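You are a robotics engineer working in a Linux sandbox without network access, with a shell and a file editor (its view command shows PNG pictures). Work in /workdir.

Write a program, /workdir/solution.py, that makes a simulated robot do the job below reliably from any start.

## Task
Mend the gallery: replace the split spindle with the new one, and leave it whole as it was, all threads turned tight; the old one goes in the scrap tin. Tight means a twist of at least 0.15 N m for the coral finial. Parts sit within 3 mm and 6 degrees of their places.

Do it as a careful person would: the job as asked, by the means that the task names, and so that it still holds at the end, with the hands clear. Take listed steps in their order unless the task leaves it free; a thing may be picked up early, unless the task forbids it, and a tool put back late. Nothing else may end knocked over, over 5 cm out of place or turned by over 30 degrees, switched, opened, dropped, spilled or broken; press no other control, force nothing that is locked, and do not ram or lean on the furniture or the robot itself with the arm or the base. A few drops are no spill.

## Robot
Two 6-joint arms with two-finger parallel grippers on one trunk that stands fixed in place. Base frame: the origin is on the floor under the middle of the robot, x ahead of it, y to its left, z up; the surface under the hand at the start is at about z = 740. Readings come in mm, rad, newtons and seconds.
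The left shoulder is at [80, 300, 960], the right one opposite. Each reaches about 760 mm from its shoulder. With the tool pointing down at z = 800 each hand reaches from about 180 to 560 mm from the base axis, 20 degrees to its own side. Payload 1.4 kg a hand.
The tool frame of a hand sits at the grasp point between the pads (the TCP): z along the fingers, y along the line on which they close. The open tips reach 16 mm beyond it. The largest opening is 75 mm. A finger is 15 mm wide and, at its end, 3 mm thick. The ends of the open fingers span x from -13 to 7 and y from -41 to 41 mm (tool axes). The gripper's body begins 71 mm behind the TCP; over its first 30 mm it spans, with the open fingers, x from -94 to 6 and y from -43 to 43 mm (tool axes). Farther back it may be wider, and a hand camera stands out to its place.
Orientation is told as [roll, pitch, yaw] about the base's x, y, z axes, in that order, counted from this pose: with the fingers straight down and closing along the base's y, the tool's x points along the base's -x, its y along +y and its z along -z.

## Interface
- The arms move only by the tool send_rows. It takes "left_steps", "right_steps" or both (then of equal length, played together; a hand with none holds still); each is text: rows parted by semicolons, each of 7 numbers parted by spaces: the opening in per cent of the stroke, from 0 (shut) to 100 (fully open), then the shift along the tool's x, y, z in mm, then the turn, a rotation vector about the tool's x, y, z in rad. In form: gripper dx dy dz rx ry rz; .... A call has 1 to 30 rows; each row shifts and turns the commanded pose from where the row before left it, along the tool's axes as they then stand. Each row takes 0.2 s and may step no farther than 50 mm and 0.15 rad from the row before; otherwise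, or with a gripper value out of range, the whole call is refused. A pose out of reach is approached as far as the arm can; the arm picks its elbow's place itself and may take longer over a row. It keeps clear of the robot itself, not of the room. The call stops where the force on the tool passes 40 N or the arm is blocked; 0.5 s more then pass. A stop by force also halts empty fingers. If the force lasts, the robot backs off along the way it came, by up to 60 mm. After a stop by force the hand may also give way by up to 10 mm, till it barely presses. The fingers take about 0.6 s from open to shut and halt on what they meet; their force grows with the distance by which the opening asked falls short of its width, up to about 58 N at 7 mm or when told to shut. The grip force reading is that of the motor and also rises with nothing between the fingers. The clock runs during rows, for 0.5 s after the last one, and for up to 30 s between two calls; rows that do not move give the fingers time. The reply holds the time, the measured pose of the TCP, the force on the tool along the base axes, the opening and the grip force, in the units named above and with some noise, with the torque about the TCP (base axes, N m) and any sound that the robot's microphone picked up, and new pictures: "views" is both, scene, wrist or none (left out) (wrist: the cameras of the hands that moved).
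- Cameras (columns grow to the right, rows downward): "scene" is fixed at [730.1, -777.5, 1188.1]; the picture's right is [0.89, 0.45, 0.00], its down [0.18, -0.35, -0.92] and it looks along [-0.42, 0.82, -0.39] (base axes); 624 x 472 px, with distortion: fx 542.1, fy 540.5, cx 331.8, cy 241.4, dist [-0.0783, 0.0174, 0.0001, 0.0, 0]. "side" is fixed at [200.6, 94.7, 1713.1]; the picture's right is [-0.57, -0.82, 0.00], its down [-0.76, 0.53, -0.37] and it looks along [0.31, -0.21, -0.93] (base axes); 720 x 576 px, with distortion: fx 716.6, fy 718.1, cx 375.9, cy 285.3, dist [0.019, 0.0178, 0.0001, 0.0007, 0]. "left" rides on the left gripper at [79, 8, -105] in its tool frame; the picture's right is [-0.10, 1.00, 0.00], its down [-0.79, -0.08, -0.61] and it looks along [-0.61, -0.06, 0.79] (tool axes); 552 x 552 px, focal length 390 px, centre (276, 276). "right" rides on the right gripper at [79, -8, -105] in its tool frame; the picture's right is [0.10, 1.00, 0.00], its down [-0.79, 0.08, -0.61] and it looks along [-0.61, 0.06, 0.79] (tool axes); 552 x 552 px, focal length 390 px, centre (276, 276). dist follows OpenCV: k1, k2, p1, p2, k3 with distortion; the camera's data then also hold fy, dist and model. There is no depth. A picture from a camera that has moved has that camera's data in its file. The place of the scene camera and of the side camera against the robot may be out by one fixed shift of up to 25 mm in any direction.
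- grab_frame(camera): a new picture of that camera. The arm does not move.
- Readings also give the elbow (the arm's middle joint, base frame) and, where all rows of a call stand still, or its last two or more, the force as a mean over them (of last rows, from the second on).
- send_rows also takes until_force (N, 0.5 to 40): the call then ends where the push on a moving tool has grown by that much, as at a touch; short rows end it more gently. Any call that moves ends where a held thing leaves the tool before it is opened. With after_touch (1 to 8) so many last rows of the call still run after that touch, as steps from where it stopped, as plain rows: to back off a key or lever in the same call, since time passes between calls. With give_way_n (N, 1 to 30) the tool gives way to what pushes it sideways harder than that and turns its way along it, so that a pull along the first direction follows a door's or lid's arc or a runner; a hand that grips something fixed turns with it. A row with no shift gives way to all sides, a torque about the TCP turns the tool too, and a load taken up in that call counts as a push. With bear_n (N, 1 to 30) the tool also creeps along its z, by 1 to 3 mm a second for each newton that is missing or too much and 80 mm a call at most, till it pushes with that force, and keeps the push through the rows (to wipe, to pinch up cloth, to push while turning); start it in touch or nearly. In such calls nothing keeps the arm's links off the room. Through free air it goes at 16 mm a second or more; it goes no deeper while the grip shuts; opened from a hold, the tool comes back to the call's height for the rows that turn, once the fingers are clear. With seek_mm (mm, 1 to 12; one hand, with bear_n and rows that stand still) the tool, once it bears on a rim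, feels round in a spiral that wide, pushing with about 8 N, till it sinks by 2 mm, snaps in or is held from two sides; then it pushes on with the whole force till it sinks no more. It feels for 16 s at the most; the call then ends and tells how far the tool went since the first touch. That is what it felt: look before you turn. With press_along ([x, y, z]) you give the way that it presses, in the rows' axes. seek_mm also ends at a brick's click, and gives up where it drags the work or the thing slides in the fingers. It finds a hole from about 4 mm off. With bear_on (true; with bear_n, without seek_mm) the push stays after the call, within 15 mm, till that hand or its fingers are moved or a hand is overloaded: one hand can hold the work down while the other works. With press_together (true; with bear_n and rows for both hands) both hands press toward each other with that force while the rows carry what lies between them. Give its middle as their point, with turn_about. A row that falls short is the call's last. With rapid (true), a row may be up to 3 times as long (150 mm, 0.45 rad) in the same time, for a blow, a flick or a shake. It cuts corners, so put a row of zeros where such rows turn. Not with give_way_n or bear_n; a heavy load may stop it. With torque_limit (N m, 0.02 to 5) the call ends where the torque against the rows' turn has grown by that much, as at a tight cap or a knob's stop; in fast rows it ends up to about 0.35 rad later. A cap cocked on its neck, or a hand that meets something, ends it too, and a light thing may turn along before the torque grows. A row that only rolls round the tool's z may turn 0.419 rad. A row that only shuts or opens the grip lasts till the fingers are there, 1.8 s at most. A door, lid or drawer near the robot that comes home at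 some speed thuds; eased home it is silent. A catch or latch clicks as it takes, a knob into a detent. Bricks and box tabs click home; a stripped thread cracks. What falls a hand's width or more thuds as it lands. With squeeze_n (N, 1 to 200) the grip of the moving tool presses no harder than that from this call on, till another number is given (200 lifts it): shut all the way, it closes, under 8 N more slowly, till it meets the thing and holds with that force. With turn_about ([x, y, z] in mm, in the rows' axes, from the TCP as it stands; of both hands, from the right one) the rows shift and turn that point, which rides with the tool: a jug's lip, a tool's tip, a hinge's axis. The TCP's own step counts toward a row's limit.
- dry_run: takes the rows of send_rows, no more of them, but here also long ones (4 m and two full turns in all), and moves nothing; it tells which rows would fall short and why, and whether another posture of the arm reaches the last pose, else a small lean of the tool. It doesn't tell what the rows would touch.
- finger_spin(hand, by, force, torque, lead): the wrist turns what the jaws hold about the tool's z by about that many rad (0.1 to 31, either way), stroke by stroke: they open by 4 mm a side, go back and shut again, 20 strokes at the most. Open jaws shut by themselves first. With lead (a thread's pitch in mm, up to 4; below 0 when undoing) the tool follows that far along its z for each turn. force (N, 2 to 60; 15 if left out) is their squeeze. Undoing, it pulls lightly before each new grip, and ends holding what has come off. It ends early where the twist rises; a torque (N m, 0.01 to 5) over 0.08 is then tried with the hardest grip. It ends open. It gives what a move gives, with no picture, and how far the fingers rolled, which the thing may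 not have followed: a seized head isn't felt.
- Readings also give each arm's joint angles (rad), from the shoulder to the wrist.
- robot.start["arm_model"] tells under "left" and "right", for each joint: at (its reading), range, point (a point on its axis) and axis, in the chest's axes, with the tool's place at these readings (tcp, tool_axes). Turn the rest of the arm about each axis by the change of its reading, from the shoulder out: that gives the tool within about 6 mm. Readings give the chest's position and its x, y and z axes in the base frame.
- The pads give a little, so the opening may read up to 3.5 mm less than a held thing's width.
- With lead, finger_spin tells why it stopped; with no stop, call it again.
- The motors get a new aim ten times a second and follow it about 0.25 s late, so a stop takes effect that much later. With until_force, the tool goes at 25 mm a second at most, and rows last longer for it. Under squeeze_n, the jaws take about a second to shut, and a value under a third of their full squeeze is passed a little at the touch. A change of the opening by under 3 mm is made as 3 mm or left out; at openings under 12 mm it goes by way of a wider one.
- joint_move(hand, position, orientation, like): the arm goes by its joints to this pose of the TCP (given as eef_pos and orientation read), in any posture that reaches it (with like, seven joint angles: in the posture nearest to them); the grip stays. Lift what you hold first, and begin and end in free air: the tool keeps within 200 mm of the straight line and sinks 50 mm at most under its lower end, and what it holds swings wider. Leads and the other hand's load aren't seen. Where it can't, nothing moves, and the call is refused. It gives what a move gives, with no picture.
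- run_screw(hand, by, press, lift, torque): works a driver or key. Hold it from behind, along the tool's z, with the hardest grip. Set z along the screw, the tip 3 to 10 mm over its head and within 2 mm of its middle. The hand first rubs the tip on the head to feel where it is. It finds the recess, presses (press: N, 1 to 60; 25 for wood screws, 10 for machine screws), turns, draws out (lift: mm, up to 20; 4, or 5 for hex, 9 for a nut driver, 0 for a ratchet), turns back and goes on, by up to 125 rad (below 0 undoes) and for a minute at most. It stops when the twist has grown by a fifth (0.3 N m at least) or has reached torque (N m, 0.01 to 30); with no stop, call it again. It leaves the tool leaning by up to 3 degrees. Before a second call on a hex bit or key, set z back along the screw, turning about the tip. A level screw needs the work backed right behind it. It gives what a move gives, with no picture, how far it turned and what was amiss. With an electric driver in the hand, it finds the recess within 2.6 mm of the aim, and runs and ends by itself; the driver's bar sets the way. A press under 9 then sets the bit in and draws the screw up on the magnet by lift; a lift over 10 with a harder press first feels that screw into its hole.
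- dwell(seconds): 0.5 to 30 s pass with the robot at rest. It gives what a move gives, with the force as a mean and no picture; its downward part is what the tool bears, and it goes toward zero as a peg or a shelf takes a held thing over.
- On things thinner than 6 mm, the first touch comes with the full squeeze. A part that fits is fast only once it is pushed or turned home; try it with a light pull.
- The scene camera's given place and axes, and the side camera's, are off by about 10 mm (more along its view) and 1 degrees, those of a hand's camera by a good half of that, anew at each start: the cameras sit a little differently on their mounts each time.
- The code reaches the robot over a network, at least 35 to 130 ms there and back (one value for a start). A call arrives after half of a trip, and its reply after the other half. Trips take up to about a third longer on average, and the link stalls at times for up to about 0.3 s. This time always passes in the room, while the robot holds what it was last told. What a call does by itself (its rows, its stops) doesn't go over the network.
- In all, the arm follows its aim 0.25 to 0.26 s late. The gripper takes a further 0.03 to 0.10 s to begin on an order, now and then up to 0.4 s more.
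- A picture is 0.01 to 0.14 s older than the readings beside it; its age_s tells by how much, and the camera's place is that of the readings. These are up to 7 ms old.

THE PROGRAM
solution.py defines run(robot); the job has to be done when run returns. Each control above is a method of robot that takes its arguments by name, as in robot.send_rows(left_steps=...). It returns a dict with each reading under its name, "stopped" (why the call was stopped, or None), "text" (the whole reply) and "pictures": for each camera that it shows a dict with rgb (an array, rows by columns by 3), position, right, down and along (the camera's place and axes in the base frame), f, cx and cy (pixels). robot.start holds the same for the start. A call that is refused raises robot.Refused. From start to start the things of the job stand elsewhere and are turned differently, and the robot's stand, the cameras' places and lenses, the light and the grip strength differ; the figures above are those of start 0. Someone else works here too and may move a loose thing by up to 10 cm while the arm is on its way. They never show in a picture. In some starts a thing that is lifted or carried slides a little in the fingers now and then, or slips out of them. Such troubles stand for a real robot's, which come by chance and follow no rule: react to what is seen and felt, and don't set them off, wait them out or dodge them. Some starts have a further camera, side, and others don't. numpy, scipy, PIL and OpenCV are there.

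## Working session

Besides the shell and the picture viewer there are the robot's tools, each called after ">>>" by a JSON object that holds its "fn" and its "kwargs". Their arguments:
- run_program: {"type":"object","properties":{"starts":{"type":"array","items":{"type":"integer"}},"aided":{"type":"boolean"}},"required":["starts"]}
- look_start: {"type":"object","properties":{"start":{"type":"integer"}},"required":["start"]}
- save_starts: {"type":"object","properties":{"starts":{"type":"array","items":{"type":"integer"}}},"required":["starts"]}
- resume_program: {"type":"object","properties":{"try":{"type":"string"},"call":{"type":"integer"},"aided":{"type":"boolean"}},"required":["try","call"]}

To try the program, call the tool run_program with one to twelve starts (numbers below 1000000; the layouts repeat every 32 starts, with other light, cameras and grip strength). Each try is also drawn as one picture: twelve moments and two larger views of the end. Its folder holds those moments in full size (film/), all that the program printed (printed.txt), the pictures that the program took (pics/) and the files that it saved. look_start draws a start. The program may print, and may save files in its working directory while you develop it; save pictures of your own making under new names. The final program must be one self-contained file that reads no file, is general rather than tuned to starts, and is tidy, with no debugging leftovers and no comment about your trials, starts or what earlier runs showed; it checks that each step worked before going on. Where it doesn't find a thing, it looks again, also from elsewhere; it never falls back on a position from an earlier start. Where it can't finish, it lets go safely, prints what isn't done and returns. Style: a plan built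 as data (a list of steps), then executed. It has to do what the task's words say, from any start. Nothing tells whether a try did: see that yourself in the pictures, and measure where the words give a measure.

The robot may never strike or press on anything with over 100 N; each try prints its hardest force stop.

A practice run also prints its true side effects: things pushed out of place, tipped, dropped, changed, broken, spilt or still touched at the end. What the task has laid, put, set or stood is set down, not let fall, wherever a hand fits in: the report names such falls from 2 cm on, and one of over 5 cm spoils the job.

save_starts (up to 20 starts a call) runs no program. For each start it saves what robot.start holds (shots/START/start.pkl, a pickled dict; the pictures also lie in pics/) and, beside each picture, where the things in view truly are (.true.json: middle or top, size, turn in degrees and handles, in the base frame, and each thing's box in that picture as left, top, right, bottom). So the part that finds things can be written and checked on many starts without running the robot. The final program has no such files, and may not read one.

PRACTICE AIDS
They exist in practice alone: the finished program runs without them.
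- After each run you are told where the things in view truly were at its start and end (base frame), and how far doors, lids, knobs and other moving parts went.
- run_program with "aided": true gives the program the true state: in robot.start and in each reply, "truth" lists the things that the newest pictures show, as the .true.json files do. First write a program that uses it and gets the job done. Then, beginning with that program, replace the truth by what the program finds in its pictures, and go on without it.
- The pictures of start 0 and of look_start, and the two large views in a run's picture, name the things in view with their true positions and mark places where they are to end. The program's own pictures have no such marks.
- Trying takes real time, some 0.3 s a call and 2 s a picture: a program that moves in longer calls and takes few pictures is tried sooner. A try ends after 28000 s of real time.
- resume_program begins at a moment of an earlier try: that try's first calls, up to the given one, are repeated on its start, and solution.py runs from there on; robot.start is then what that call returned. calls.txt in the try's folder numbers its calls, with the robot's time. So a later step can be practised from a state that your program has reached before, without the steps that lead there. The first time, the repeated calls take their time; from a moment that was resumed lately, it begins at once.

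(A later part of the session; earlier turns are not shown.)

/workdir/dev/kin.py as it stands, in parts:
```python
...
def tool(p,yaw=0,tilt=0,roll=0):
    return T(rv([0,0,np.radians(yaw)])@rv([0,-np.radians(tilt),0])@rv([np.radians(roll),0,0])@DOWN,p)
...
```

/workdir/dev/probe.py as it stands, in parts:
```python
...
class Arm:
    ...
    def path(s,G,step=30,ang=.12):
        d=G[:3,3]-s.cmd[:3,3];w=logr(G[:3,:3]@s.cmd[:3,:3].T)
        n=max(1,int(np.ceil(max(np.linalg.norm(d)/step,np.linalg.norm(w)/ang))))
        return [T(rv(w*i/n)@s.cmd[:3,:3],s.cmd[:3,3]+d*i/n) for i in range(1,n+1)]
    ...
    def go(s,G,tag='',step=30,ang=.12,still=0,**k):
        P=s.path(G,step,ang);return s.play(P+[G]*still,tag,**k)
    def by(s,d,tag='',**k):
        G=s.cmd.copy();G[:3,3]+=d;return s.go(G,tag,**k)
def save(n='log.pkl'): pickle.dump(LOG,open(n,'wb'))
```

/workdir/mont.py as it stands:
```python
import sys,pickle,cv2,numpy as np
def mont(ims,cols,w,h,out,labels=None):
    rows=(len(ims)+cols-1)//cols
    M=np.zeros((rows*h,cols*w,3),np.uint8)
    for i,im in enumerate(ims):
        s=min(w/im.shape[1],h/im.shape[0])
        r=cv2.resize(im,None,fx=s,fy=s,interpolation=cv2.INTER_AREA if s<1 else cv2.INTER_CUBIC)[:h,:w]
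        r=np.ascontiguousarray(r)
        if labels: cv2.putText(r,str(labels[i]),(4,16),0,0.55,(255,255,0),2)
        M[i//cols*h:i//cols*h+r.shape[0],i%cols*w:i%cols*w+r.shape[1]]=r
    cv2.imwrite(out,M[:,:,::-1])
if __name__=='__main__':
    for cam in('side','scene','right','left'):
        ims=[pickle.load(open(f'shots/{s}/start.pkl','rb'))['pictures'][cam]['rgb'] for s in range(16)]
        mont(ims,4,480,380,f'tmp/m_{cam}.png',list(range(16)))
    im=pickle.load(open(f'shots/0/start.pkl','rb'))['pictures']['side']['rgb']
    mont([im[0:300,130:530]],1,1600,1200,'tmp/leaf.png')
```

View /workdir/tmp/pm.png

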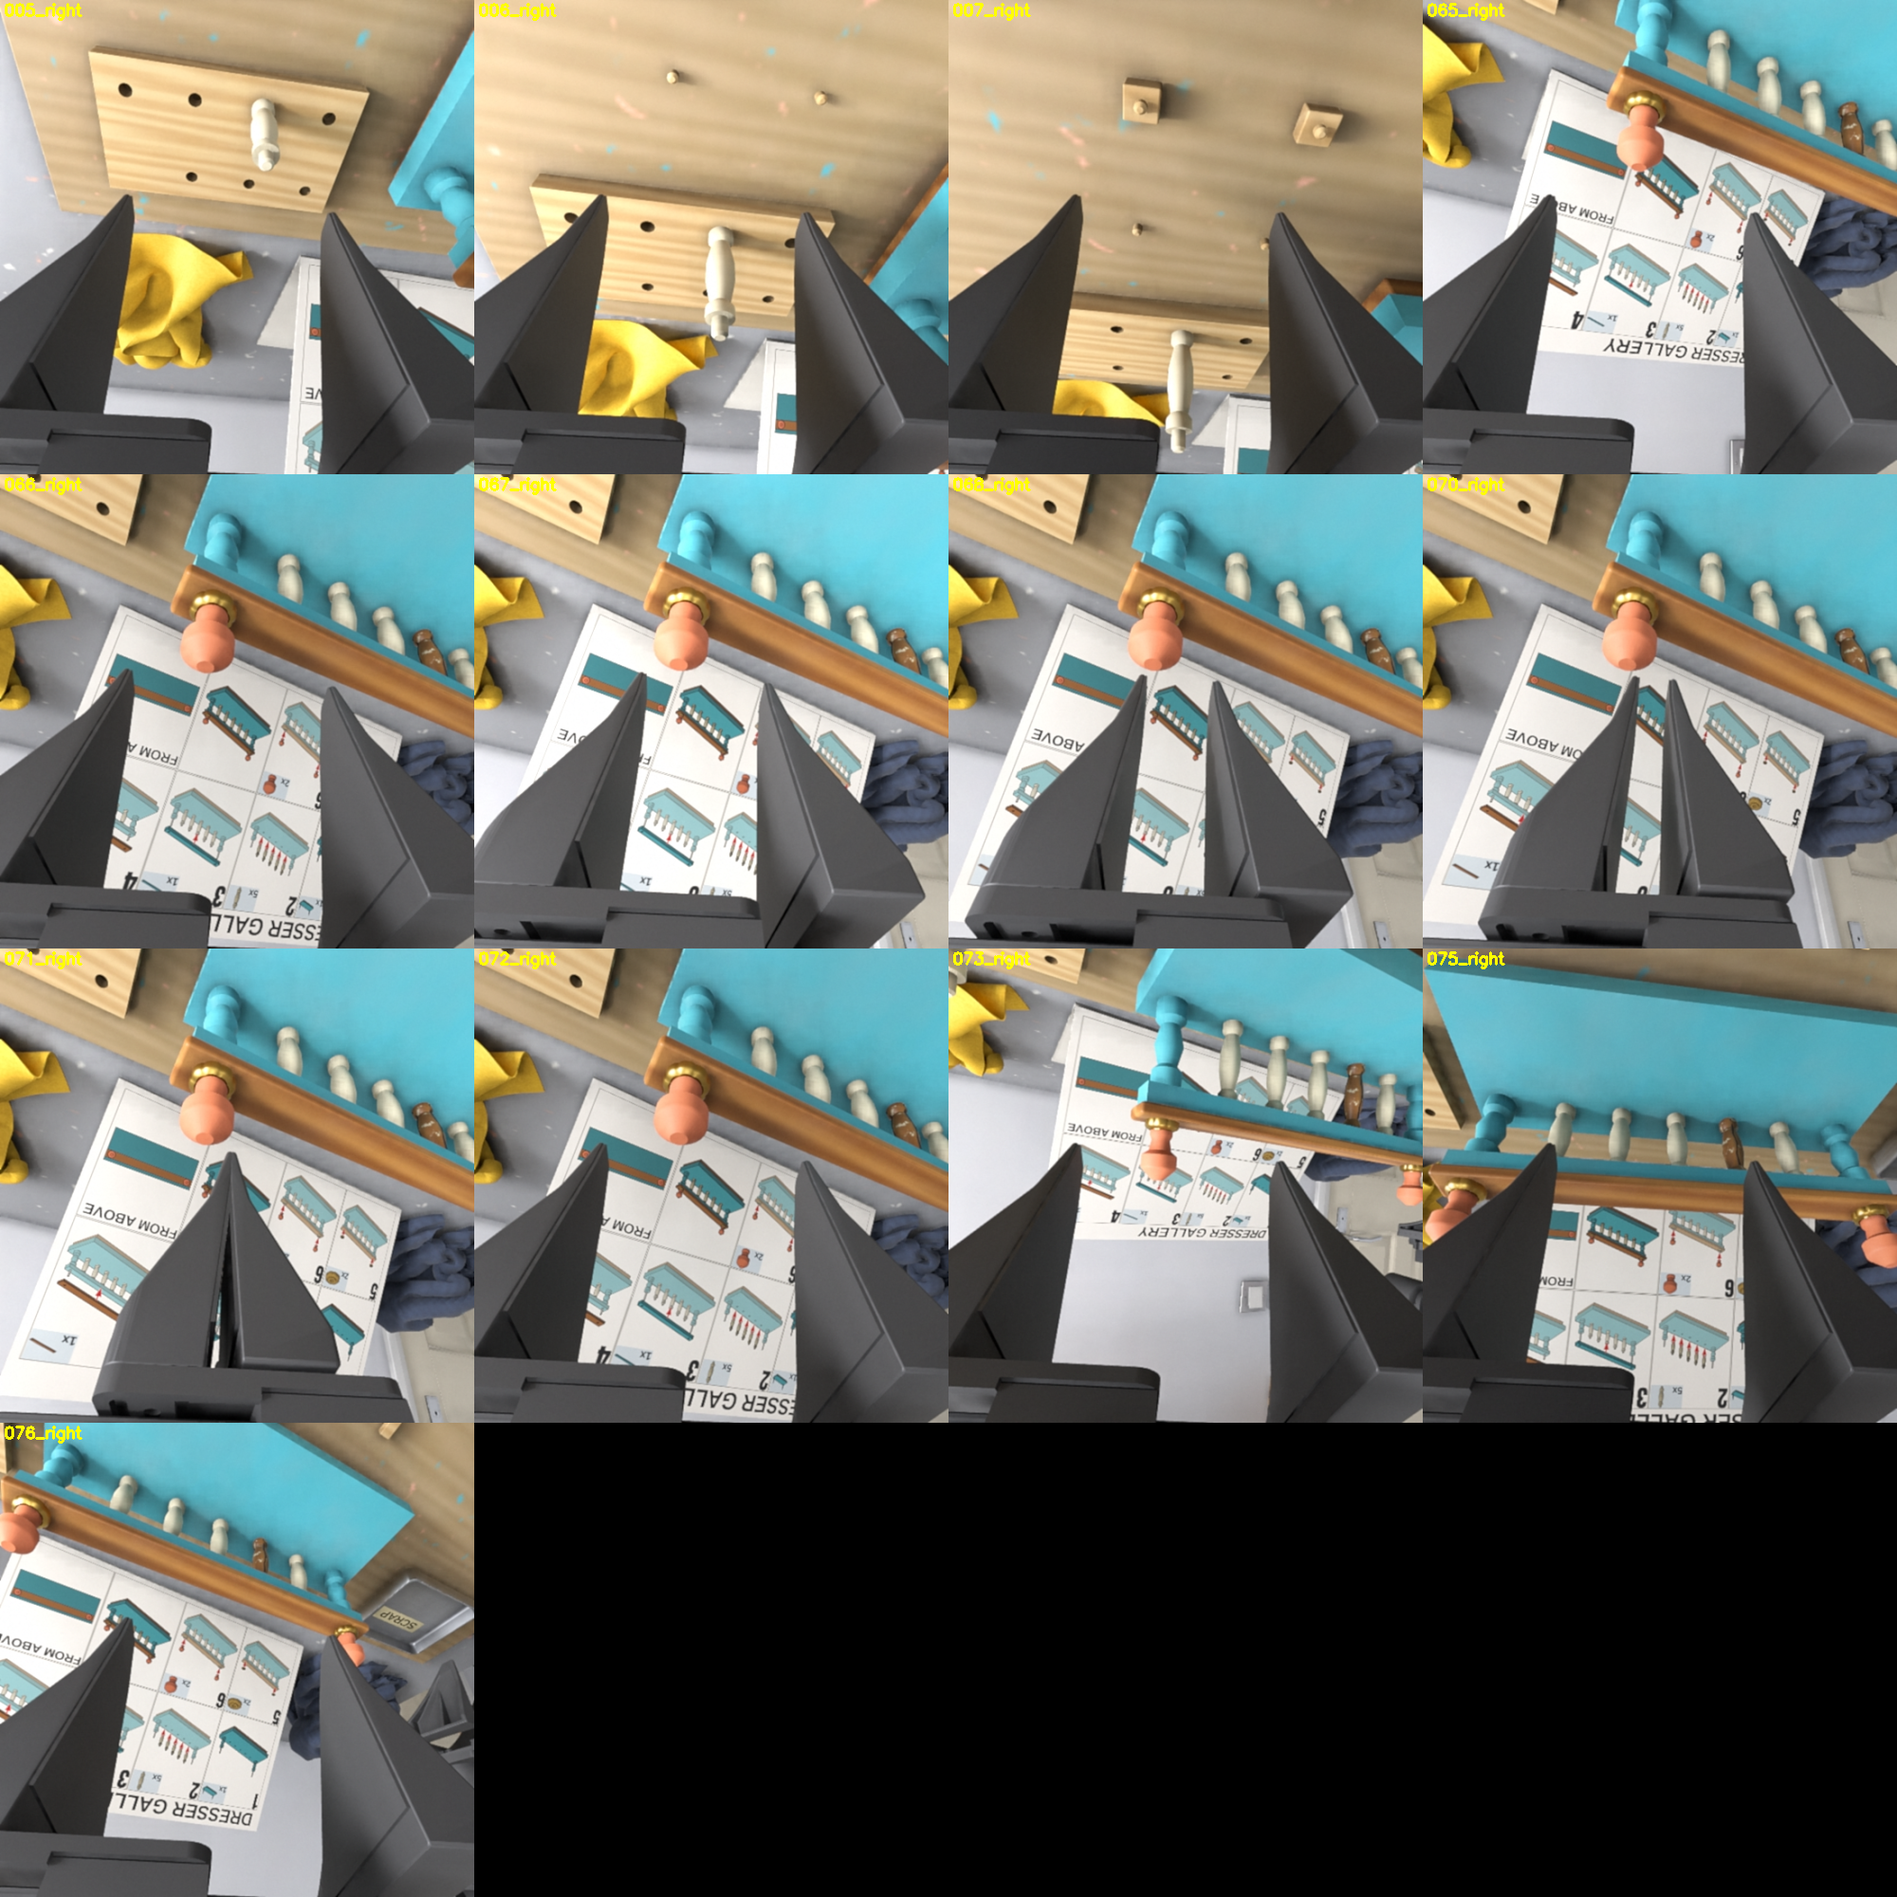

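```bash
cd /workdir; cat > solution.py <<'E'
import sys
sys.path.insert(0,'/workdir/dev')
from probe import *
def run(robot):
    a=Arm(robot,'right');b=Arm(robot,'left')
    V=dict(views='wrist',still=1)
    a.by([0,0,90],'up',**V);b.by([0,0,90],'up',**V)
    b.go(tool([330,60,1000],-45,10),'show',**V)
    a.go(tool([255,-15,1030],45,52),'finger',**V)
    b.g=0;b.by([0,0,0],still=3,views='wrist');a.by([0,0,0],'finger',**V)
    a.go(tool([295,25,1010],45,52),'finger',**V)
    a.go(tool([255,-15,1030],45,52))
    b.g=100
    b.go(tool([330,250,980],-30,20),'v',**V)
    a.go(tool([330,-150,960],0,52),'v',**V)
    a.go(tool([375,-150,900],0,52),'finial',**V)
    a.go(tool([365,-150,872],0,52),'cap',**V)
    a.go(tool([365,-130,825],0,52),'post',**V)
    a.go(tool([365,-55,825],0,52),'spindle',**V)
    a.go(tool([365,20,825],20,52),'split',**V)
    a.go(tool([340,-150,900],20,52))
    a.go(tool([340,-220,900],60,52))
    a.go(tool([400,-205,875],75,52),'end',**V)
    a.go(tool([340,-240,900],30,40),'v',**V)
    a.go(tool([350,-275,810],0,45),'new',**V)
    a.go(tool([290,-275,800],0,10),'pins',**V)
    a.go(tool([260,-230,800],85,40),'pins',**V)
    a.go(tool([260,-120,800],85,30),'batten',**V)
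    a.go(tool([250,-10,830],90,10),'batten',**V)
    a.go(tool([280,-100,950],90,0),'batten',**V)
    a.go(tool([400,-10,940],90,15),'along',**V)
    a.go(tool([330,-250,950],0,0),'v',**V)
    a.go(tool([330,-270,900],-60,0),'v',**V)
    b.go(tool([400,135,950],-25,10),'v',**V)
    b.go(tool([400,135,950],-100,10),'v',**V)
    b.go(tool([400,135,950],50,10),'v',**V)
    b.go(tool([400,-10,940],-90,15),'v',**V)
    b.go(tool([250,-10,940],-90,5),'v',**V)
    b.go(tool([250,-10,830],-90,5),'v',**V)
    b.go(tool([340,100,880],-20,40),'v',**V)
    b.go(tool([340,290,880],0,20),'v',**V)
    b.go(tool([420,290,850],0,10),'tin',**V)
    save()
E
```

```text
(no output)
```

>>> {"fn": "run_program", "kwargs": {"starts": [3,35]}}

```text
start 3: the program ran to its end; ended at 76 s after 37 calls; force stops 0; side effects: none; picture: runs/004_start3/film.png
truly, at the start (base frame, mm): spindle middle [408.0, 80.0, 822.0], turned -90.0 degrees; spindle middle [388.0, -275.0, 796.0], turned -90.0 degrees; spindle middle [408.0, -10.0, 822.0], turned -90.0 degrees; spindle middle [408.0, -55.0, 822.0], turned -90.0 degrees; spindle middle [408.0, -100.0, 822.0], turned -90.0 degrees; gallery rail middle [408.0, -10.0, 859.0], turned -90.0 degrees; oak capping strip middle [408.0, -10.0, 870.0], turned -90.0 degrees; brass collar middle [408.0, 130.0, 878.0], turned -90.0 degrees; brass collar middle [408.0, -150.0, 878.0], turned -90.0 degrees; coral finial middle [408.0, 130.0, 899.0], turned -90.0 degrees; coral finial middle [408.0, -150.0, 899.0], turned -90.0 degrees; split spindle middle [408.0, 35.0, 822.0], turned -90.0 degrees; scrap tray top [428.0, 290.0, 756.0], turned -90.0 degrees; scrap tin middle [428.0, 290.0, 764.0], turned -90.0 degrees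; paint-spattered t-shirt middle [675.0, 364.0, 780.0], its own corners (two of the hem, then the upper outer ends) [[557.0, 373.0, 742.0], [686.0, 383.0, 741.0], [573.0, 258.0, 741.0], [602.0, 433.0, 741.0]], the middle of its top edge [808.0, 338.0, 746.0], 13% lying open; repair work board middle [343.0, -10.0, 753.0], turned -90.0 degrees
truly, at the end (base frame, mm): spindle middle [408.0, 80.0, 822.0], turned -90.0 degrees; spindle middle [388.0, -275.0, 796.0], turned -90.0 degrees; spindle middle [408.0, -10.0, 822.0], turned -90.0 degrees; spindle middle [408.0, -55.0, 822.0], turned -90.0 degrees; spindle middle [408.0, -100.0, 822.0], turned -90.0 degrees; gallery rail middle [408.0, -10.0, 859.0], turned -90.0 degrees; oak capping strip middle [408.0, -10.0, 870.0], turned -90.0 degrees; brass collar middle [408.0, 130.0, 878.0], turned -90.0 degrees; brass collar middle [408.0, -150.0, 878.0], turned -90.0 degrees; coral finial middle [408.0, 130.0, 899.0], turned -90.0 degrees; coral finial middle [408.0, -150.0, 899.0], turned -90.0 degrees; split spindle middle [408.0, 35.0, 822.0], turned -90.0 degrees; scrap tray top [428.0, 290.0, 756.0], turned -90.0 degrees; scrap tin middle [428.0, 290.0, 764.0], turned -90.0 degrees; paint-spattered t-shirt middle [675.0, 364.0, 780.0], its own corners (two of the hem, then the upper outer ends) [[557.0, 373.0, 742.0], [686.0, 383.0, 741.0], [573.0, 258.0, 741.0], [602.0, 433.0, 741.0]], the middle of its top edge [808.0, 338.0, 746.0], 13% lying open; repair work board middle [343.0, -10.0, 753.0], turned -90.0 degrees
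.47] F [-1.7, 0.2, 0.3] [-0.03, 0.01, 0.0] op 75.1 0.0 
18 v t=30.9 cmd [ 340. -240.  900.] err [3.  0.3 2.1] [ 0.03 -0.83  0.15] F [1.3, 0.1, 0.6] [-0.01, -0.01, -0.02] op 75.1 0.1 
19 new t=32.7 cmd [ 350. -275.  810.] err [-0.1  0.   0.9] [-0.    0.48  0.52] F [0.8, -0.2, 0.7] [-0.03, 0.06, 0.01] op 75.1 0.0 
20 pins t=34.6 cmd [ 290. -275.  800.] err [ 0.  -1.   1.2] [-0.39 -0.43  0.1 ] F [0.1, 0.5, 0.1] [-0.01, 0.02, -0.02] op 75.1 0.1 
21 pins t=38.0 cmd [ 260. -230.  800.] err [-1.   0.3 -0.4] [-0.46  0.04  0.03] F [0.8, -0.1, -0.8] [0.03, -0.03, 0.01] op 75.1 0.0 
22 batten t=39.5 cmd [ 260. -120.  800.] err [-1.8 -1.5  0.1] [0.05 0.34 0.23] F [0.4, -0.1, 0.5] [0.01, 0.01, 0.01] op 75.1 0.1 
23 batten t=41.1 cmd [250. -10. 830.] err [-1.9 -0.1  0.7] [0.49 0.   0.18] F [0.2, 0.0, 0.2] [0.04, -0.02, 0.01] op 75.1 0.1 
24 batten t=43.0 cmd [ 280. -100.  950.] err [-2.   0.4 -3. ] [-0.29  0.57  0.18] F [0.5, 0.3, -0.4] [-0.01, -0.02, 0.02] op 75.1 0.1 
25 along t=45.0 cmd [400. -10. 940.] err [-2.  -0.4  1.4] [-0.39  0.28 -0.32] F [-1.9, -1.3, -0.5] [-0.01, 0.01, 0.01] op 75.1 0.0 
26 v t=48.5 cmd [ 330. -250.  950.] err [ 1.4  1.3 -0.4] [ 0.4  -0.11  0.57] F [0.6, -0.7, 1.1] [0.03, -0.01, 0.01] op 75.1 0.0 
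27 v t=51.1 cmd [ 330. -270.  900.] err [-0.1  0.3 -0.4] [0.11 0.26 0.53] F [0.8, 0.6, -0.9] [-0.01, 0.01, -0.01] op 75.1 0.0 
28 v t=52.8 cmd [400. 135. 950.] err [-0.6  1.  -0.7] [-0.34 -0.06  0.03] F [-1.0, -0.6, 0.0] [-0.01, -0.01, 0.02] op 75.1 0.1 
29 v t=55.8 cmd [400. 135. 950.] err [ 2.3  1.3 -1.1] [ 0.27 -0.28  0.46] F [1.2, -0.2, 0.9] [0.01, 0.01, 0.05] op 75.1 0.1 
30 v t=60.9 cmd [400. 135. 950.] err [ 1.2 -1.5 -0.6] [-0.05 -0.1  -0.34] F [0.2, -0.6, -0.5] [-0.03, -0.03, 0.03] op 75.1 0.1 
31 v t=65.9 cmd [400. -10. 940.] err [1.1 0.5 2. ] [-0.18 -0.28  0.46] F [-0.2, 0.9, -0.1] [-0.01, -0.02, 0.02] op 75.1 0.1 
32 v t=67.6 cmd [250. -10. 940.] err [-0.1  0.9 -1.5] [ 0.07  0.29 -0.32] F [0.3, -0.2, 0.6] [-0.03, -0.03, 0.01] op 75.1 0.1 
33 v t=69.2 cmd [250. -10. 830.] err [ 0.5 -1.7  1.6] [-0.5  -0.11 -0.17] F [0.8, 0.0, -0.2] [0.02, 0.03, -0.01] op 75.1 0.1 
34 v t=72.3 cmd [340. 100. 880.] err [-0.6 -0.3 -0.9] [ 0.16  0.19 -0.55] F [0.5, -0.9, 0.0] [0.02, -0.01, 0.01] op 75.1 0.2 
35 v t=74.5 cmd [340. 290. 880.] err [-1.1 -1.5 -0.5] [ 0.11 -0.34  0.04] F [0.2, -0.7, 0.5] [0.02, -0.02, -0.01] op 75.1 0.1 
36 tin t=75.8 cmd [420. 290. 850.] err [-1.5 -0.4  1.6] [ 0.11 -0.49  0.13] F [-0.9, -0.2, -0.2] [0.02, 0.0, -0.03] op 75.1 0.2

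start 35: the program ran to its end; ended at 78 s after 37 calls; force stops 0; side effects: none; picture: runs/004_start35/film.png
truly, at the start (base frame, mm): spindle middle [408.0, 80.0, 822.0], turned -90.0 degrees; spindle middle [388.0, -275.0, 796.0], turned -90.0 degrees; spindle middle [408.0, -10.0, 822.0], turned -90.0 degrees; spindle middle [408.0, -55.0, 822.0], turned -90.0 degrees; spindle middle [408.0, -100.0, 822.0], turned -90.0 degrees; gallery rail middle [408.0, -10.0, 859.0], turned -90.0 degrees; oak capping strip middle [408.0, -10.0, 870.0], turned -90.0 degrees; brass collar middle [408.0, 130.0, 878.0], turned -90.0 degrees; brass collar middle [408.0, -150.0, 878.0], turned -90.0 degrees; coral finial middle [408.0, 130.0, 899.0], turned -90.0 degrees; coral finial middle [408.0, -150.0, 899.0], turned -90.0 degrees; split spindle middle [408.0, 35.0, 822.0], turned -90.0 degrees; scrap tray top [428.0, 290.0, 756.0], turned -90.0 degrees; scrap tin middle [428.0, 290.0, 764.0], turned -90.0 degrees; paint-spattered t-shirt middle [675.0, 364.0, 780.0], its own corners (two of the hem, then the upper outer ends) [[557.0, 373.0, 742.0], [686.0, 383.0, 741.0], [573.0, 258.0, 741.0], [602.0, 433.0, 741.0]], the middle of its top edge [808.0, 338.0, 746.0], 13% lying open; duster middle [672.0, -363.0, 758.0], its own corners [[732.0, -334.0, 741.0], [807.0, -405.0, 751.0], [599.0, -459.0, 741.0], [590.0, -247.0, 741.0]], 27% lying open
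truly, at the end (base frame, mm): spindle middle [408.0, 80.0, 822.0], turned -90.0 degrees; spindle middle [388.0, -275.0, 796.0], turned -90.0 degrees; spindle middle [408.0, -10.0, 822.0], turned -90.0 degrees; spindle middle [408.0, -55.0, 822.0], turned -90.0 degrees; spindle middle [408.0, -100.0, 822.0], turned -90.0 degrees; gallery rail middle [408.0, -10.0, 859.0], turned -90.0 degrees; oak capping strip middle [408.0, -10.0, 870.0], turned -90.0 degrees; brass collar middle [408.0, 130.0, 878.0], turned -90.0 degrees; brass collar middle [408.0, -150.0, 878.0], turned -90.0 degrees; coral finial middle [408.0, 130.0, 899.0], turned -90.0 degrees; coral finial middle [408.0, -150.0, 899.0], turned -90.0 degrees; split spindle middle [408.0, 35.0, 822.0], turned -90.0 degrees; scrap tray top [428.0, 290.0, 756.0], turned -90.0 degrees; scrap tin middle [428.0, 290.0, 764.0], turned -90.0 degrees; paint-spattered t-shirt middle [675.0, 364.0, 780.0], its own corners (two of the hem, then the upper outer ends) [[557.0, 373.0, 742.0], [686.0, 383.0, 741.0], [573.0, 258.0, 741.0], [602.0, 433.0, 741.0]], the middle of its top edge [808.0, 338.0, 746.0], 13% lying open; repair work board middle [343.0, -10.0, 753.0], turned -90.0 degrees
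8] [-0.19  0.31 -0.6 ] F [-1.5, -1.3, 1.0] [-0.05, -0.01, 0.01] op 74.9 0.0 
18 v t=31.8 cmd [ 340. -240.  900.] err [2.6 0.5 0.6] [ 0.46 -0.45  0.23] F [-0.1, -0.1, -0.2] [-0.01, 0.0, 0.0] op 74.9 0.1 
19 new t=33.6 cmd [ 350. -275.  810.] err [0.3 0.  3.7] [ 0.08 -0.21  0.08] F [-0.9, -0.4, 0.6] [-0.01, 0.03, 0.01] op 74.9 0.0 
20 pins t=35.6 cmd [ 290. -275.  800.] err [-1.4 -0.2  0.9] [-0.23 -0.08  0.19] F [-0.8, 0.2, -0.3] [0.01, -0.02, 0.02] op 74.9 0.1 
21 pins t=39.1 cmd [ 260. -230.  800.] err [-0.9  0.  -0.6] [-0.41 -0.05  0.07] F [0.5, 0.1, 0.7] [-0.02, 0.0, -0.02] op 74.9 0.1 
22 batten t=40.7 cmd [ 260. -120.  800.] err [-2.3 -0.8 -0.5] [ 0.22  0.23 -0.06] F [0.2, -0.4, 0.5] [0.0, 0.01, 0.04] op 74.9 0.1 
23 batten t=42.3 cmd [250. -10. 830.] err [-0.6 -0.7  0.9] [0.54 0.   0.18] F [0.2, -2.0, 0.2] [0.01, -0.02, 0.01] op 74.9 0.0 
24 batten t=44.3 cmd [ 280. -100.  950.] err [-1.7  0.7 -3.3] [-0.52  0.8   0.12] F [-0.4, 0.8, -1.6] [0.0, 0.0, -0.02] op 74.9 0.0 
25 along t=46.3 cmd [400. -10. 940.] err [0.3 2.  2.4] [-0.22 -0.33 -0.08] F [1.9, 1.7, 1.0] [0.0, 0.04, -0.01] op 74.9 0.1 
26 v t=49.9 cmd [ 330. -250.  950.] err [ 1.6  2.4 -0.2] [0.17 0.   0.4 ] F [0.8, 0.2, -1.2] [0.01, -0.02, 0.01] op 74.9 0.0 
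27 v t=52.5 cmd [ 330. -270.  900.] err [0.9 0.6 0.2] [-0.05  0.31  0.53] F [0.3, -0.3, -0.1] [0.0, -0.02, 0.0] op 74.9 0.1 
28 v t=54.5 cmd [400. 135. 950.] err [0.3 1.3 0.2] [-0.29 -0.21  0.16] F [-2.0, 1.8, -1.5] [0.06, 0.01, -0.02] op 74.9 0.0 
29 v t=57.5 cmd [400. 135. 950.] err [ 1.8  1.6 -0.6] [ 0.29 -0.17  0.5 ] F [0.2, 0.2, -0.9] [-0.01, -0.04, 0.04] op 74.9 0.0 
30 v t=62.7 cmd [400. 135. 950.] err [ 1.2 -2.  -0.8] [-0.63  0.01 -0.39] F [1.1, -0.3, -0.3] [0.0, 0.01, -0.01] op 74.9 0.0 
31 v t=67.7 cmd [400. -10. 940.] err [0.8 1.9 1.2] [-0.3  -0.28  0.58] F [-1.6, 1.3, -0.8] [-0.03, -0.01, 0.02] op 74.9 0.0 
32 v t=69.5 cmd [250. -10. 940.] err [ 0.9 -0.2 -0.9] [-0.33  0.29 -0.32] F [0.2, -0.5, 0.7] [-0.02, 0.05, 0.01] op 74.9 0.0 
33 v t=71.1 cmd [250. -10. 830.] err [-0.3  0.7  1.4] [-0.73 -0.17 -0.17] F [0.9, -1.1, 0.5] [-0.03, 0.03, -0.01] op 74.9 0.1 
34 v t=74.5 cmd [340. 100. 880.] err [-1.6  0.5 -1. ] [ 0.1   0.28 -0.57] F [0.6, -0.6, -0.3] [-0.05, -0.02, -0.05] op 74.9 0.1 
35 v t=76.7 cmd [340. 290. 880.] err [-0.9  1.9 -1.9] [ 0.   -0.17  0.11] F [0.4, -0.4, 0.5] [0.01, 0.0, 0.01] op 74.9 0.0 
36 tin t=78.1 cmd [420. 290. 850.] err [1.3 0.1 0.2] [ 0.   -0.71  0.11] F [-1.1, -0.8, 0.1] [-0.02, -0.02, 0.01] op 74.9 0.0
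```

```bash
cd /workdir; cat > lv.py <<'E'
import sys,pickle
from mont import mont
L=pickle.load(open(sys.argv[1]+'/log.pkl','rb'))
idx=eval('list('+sys.argv[4]+')')
ims=[list(L[i]['r']['pictures'].values())[0]['rgb'][::-1,::-1] for i in idx]
mont(ims,int(sys.argv[2]),int(sys.argv[3]),int(sys.argv[3]),'tmp/pm.png',idx)
E
python3 lv.py runs/004_start3 3 552 "[3,5,6,10,12,17]"
```

```text
(no output)
```

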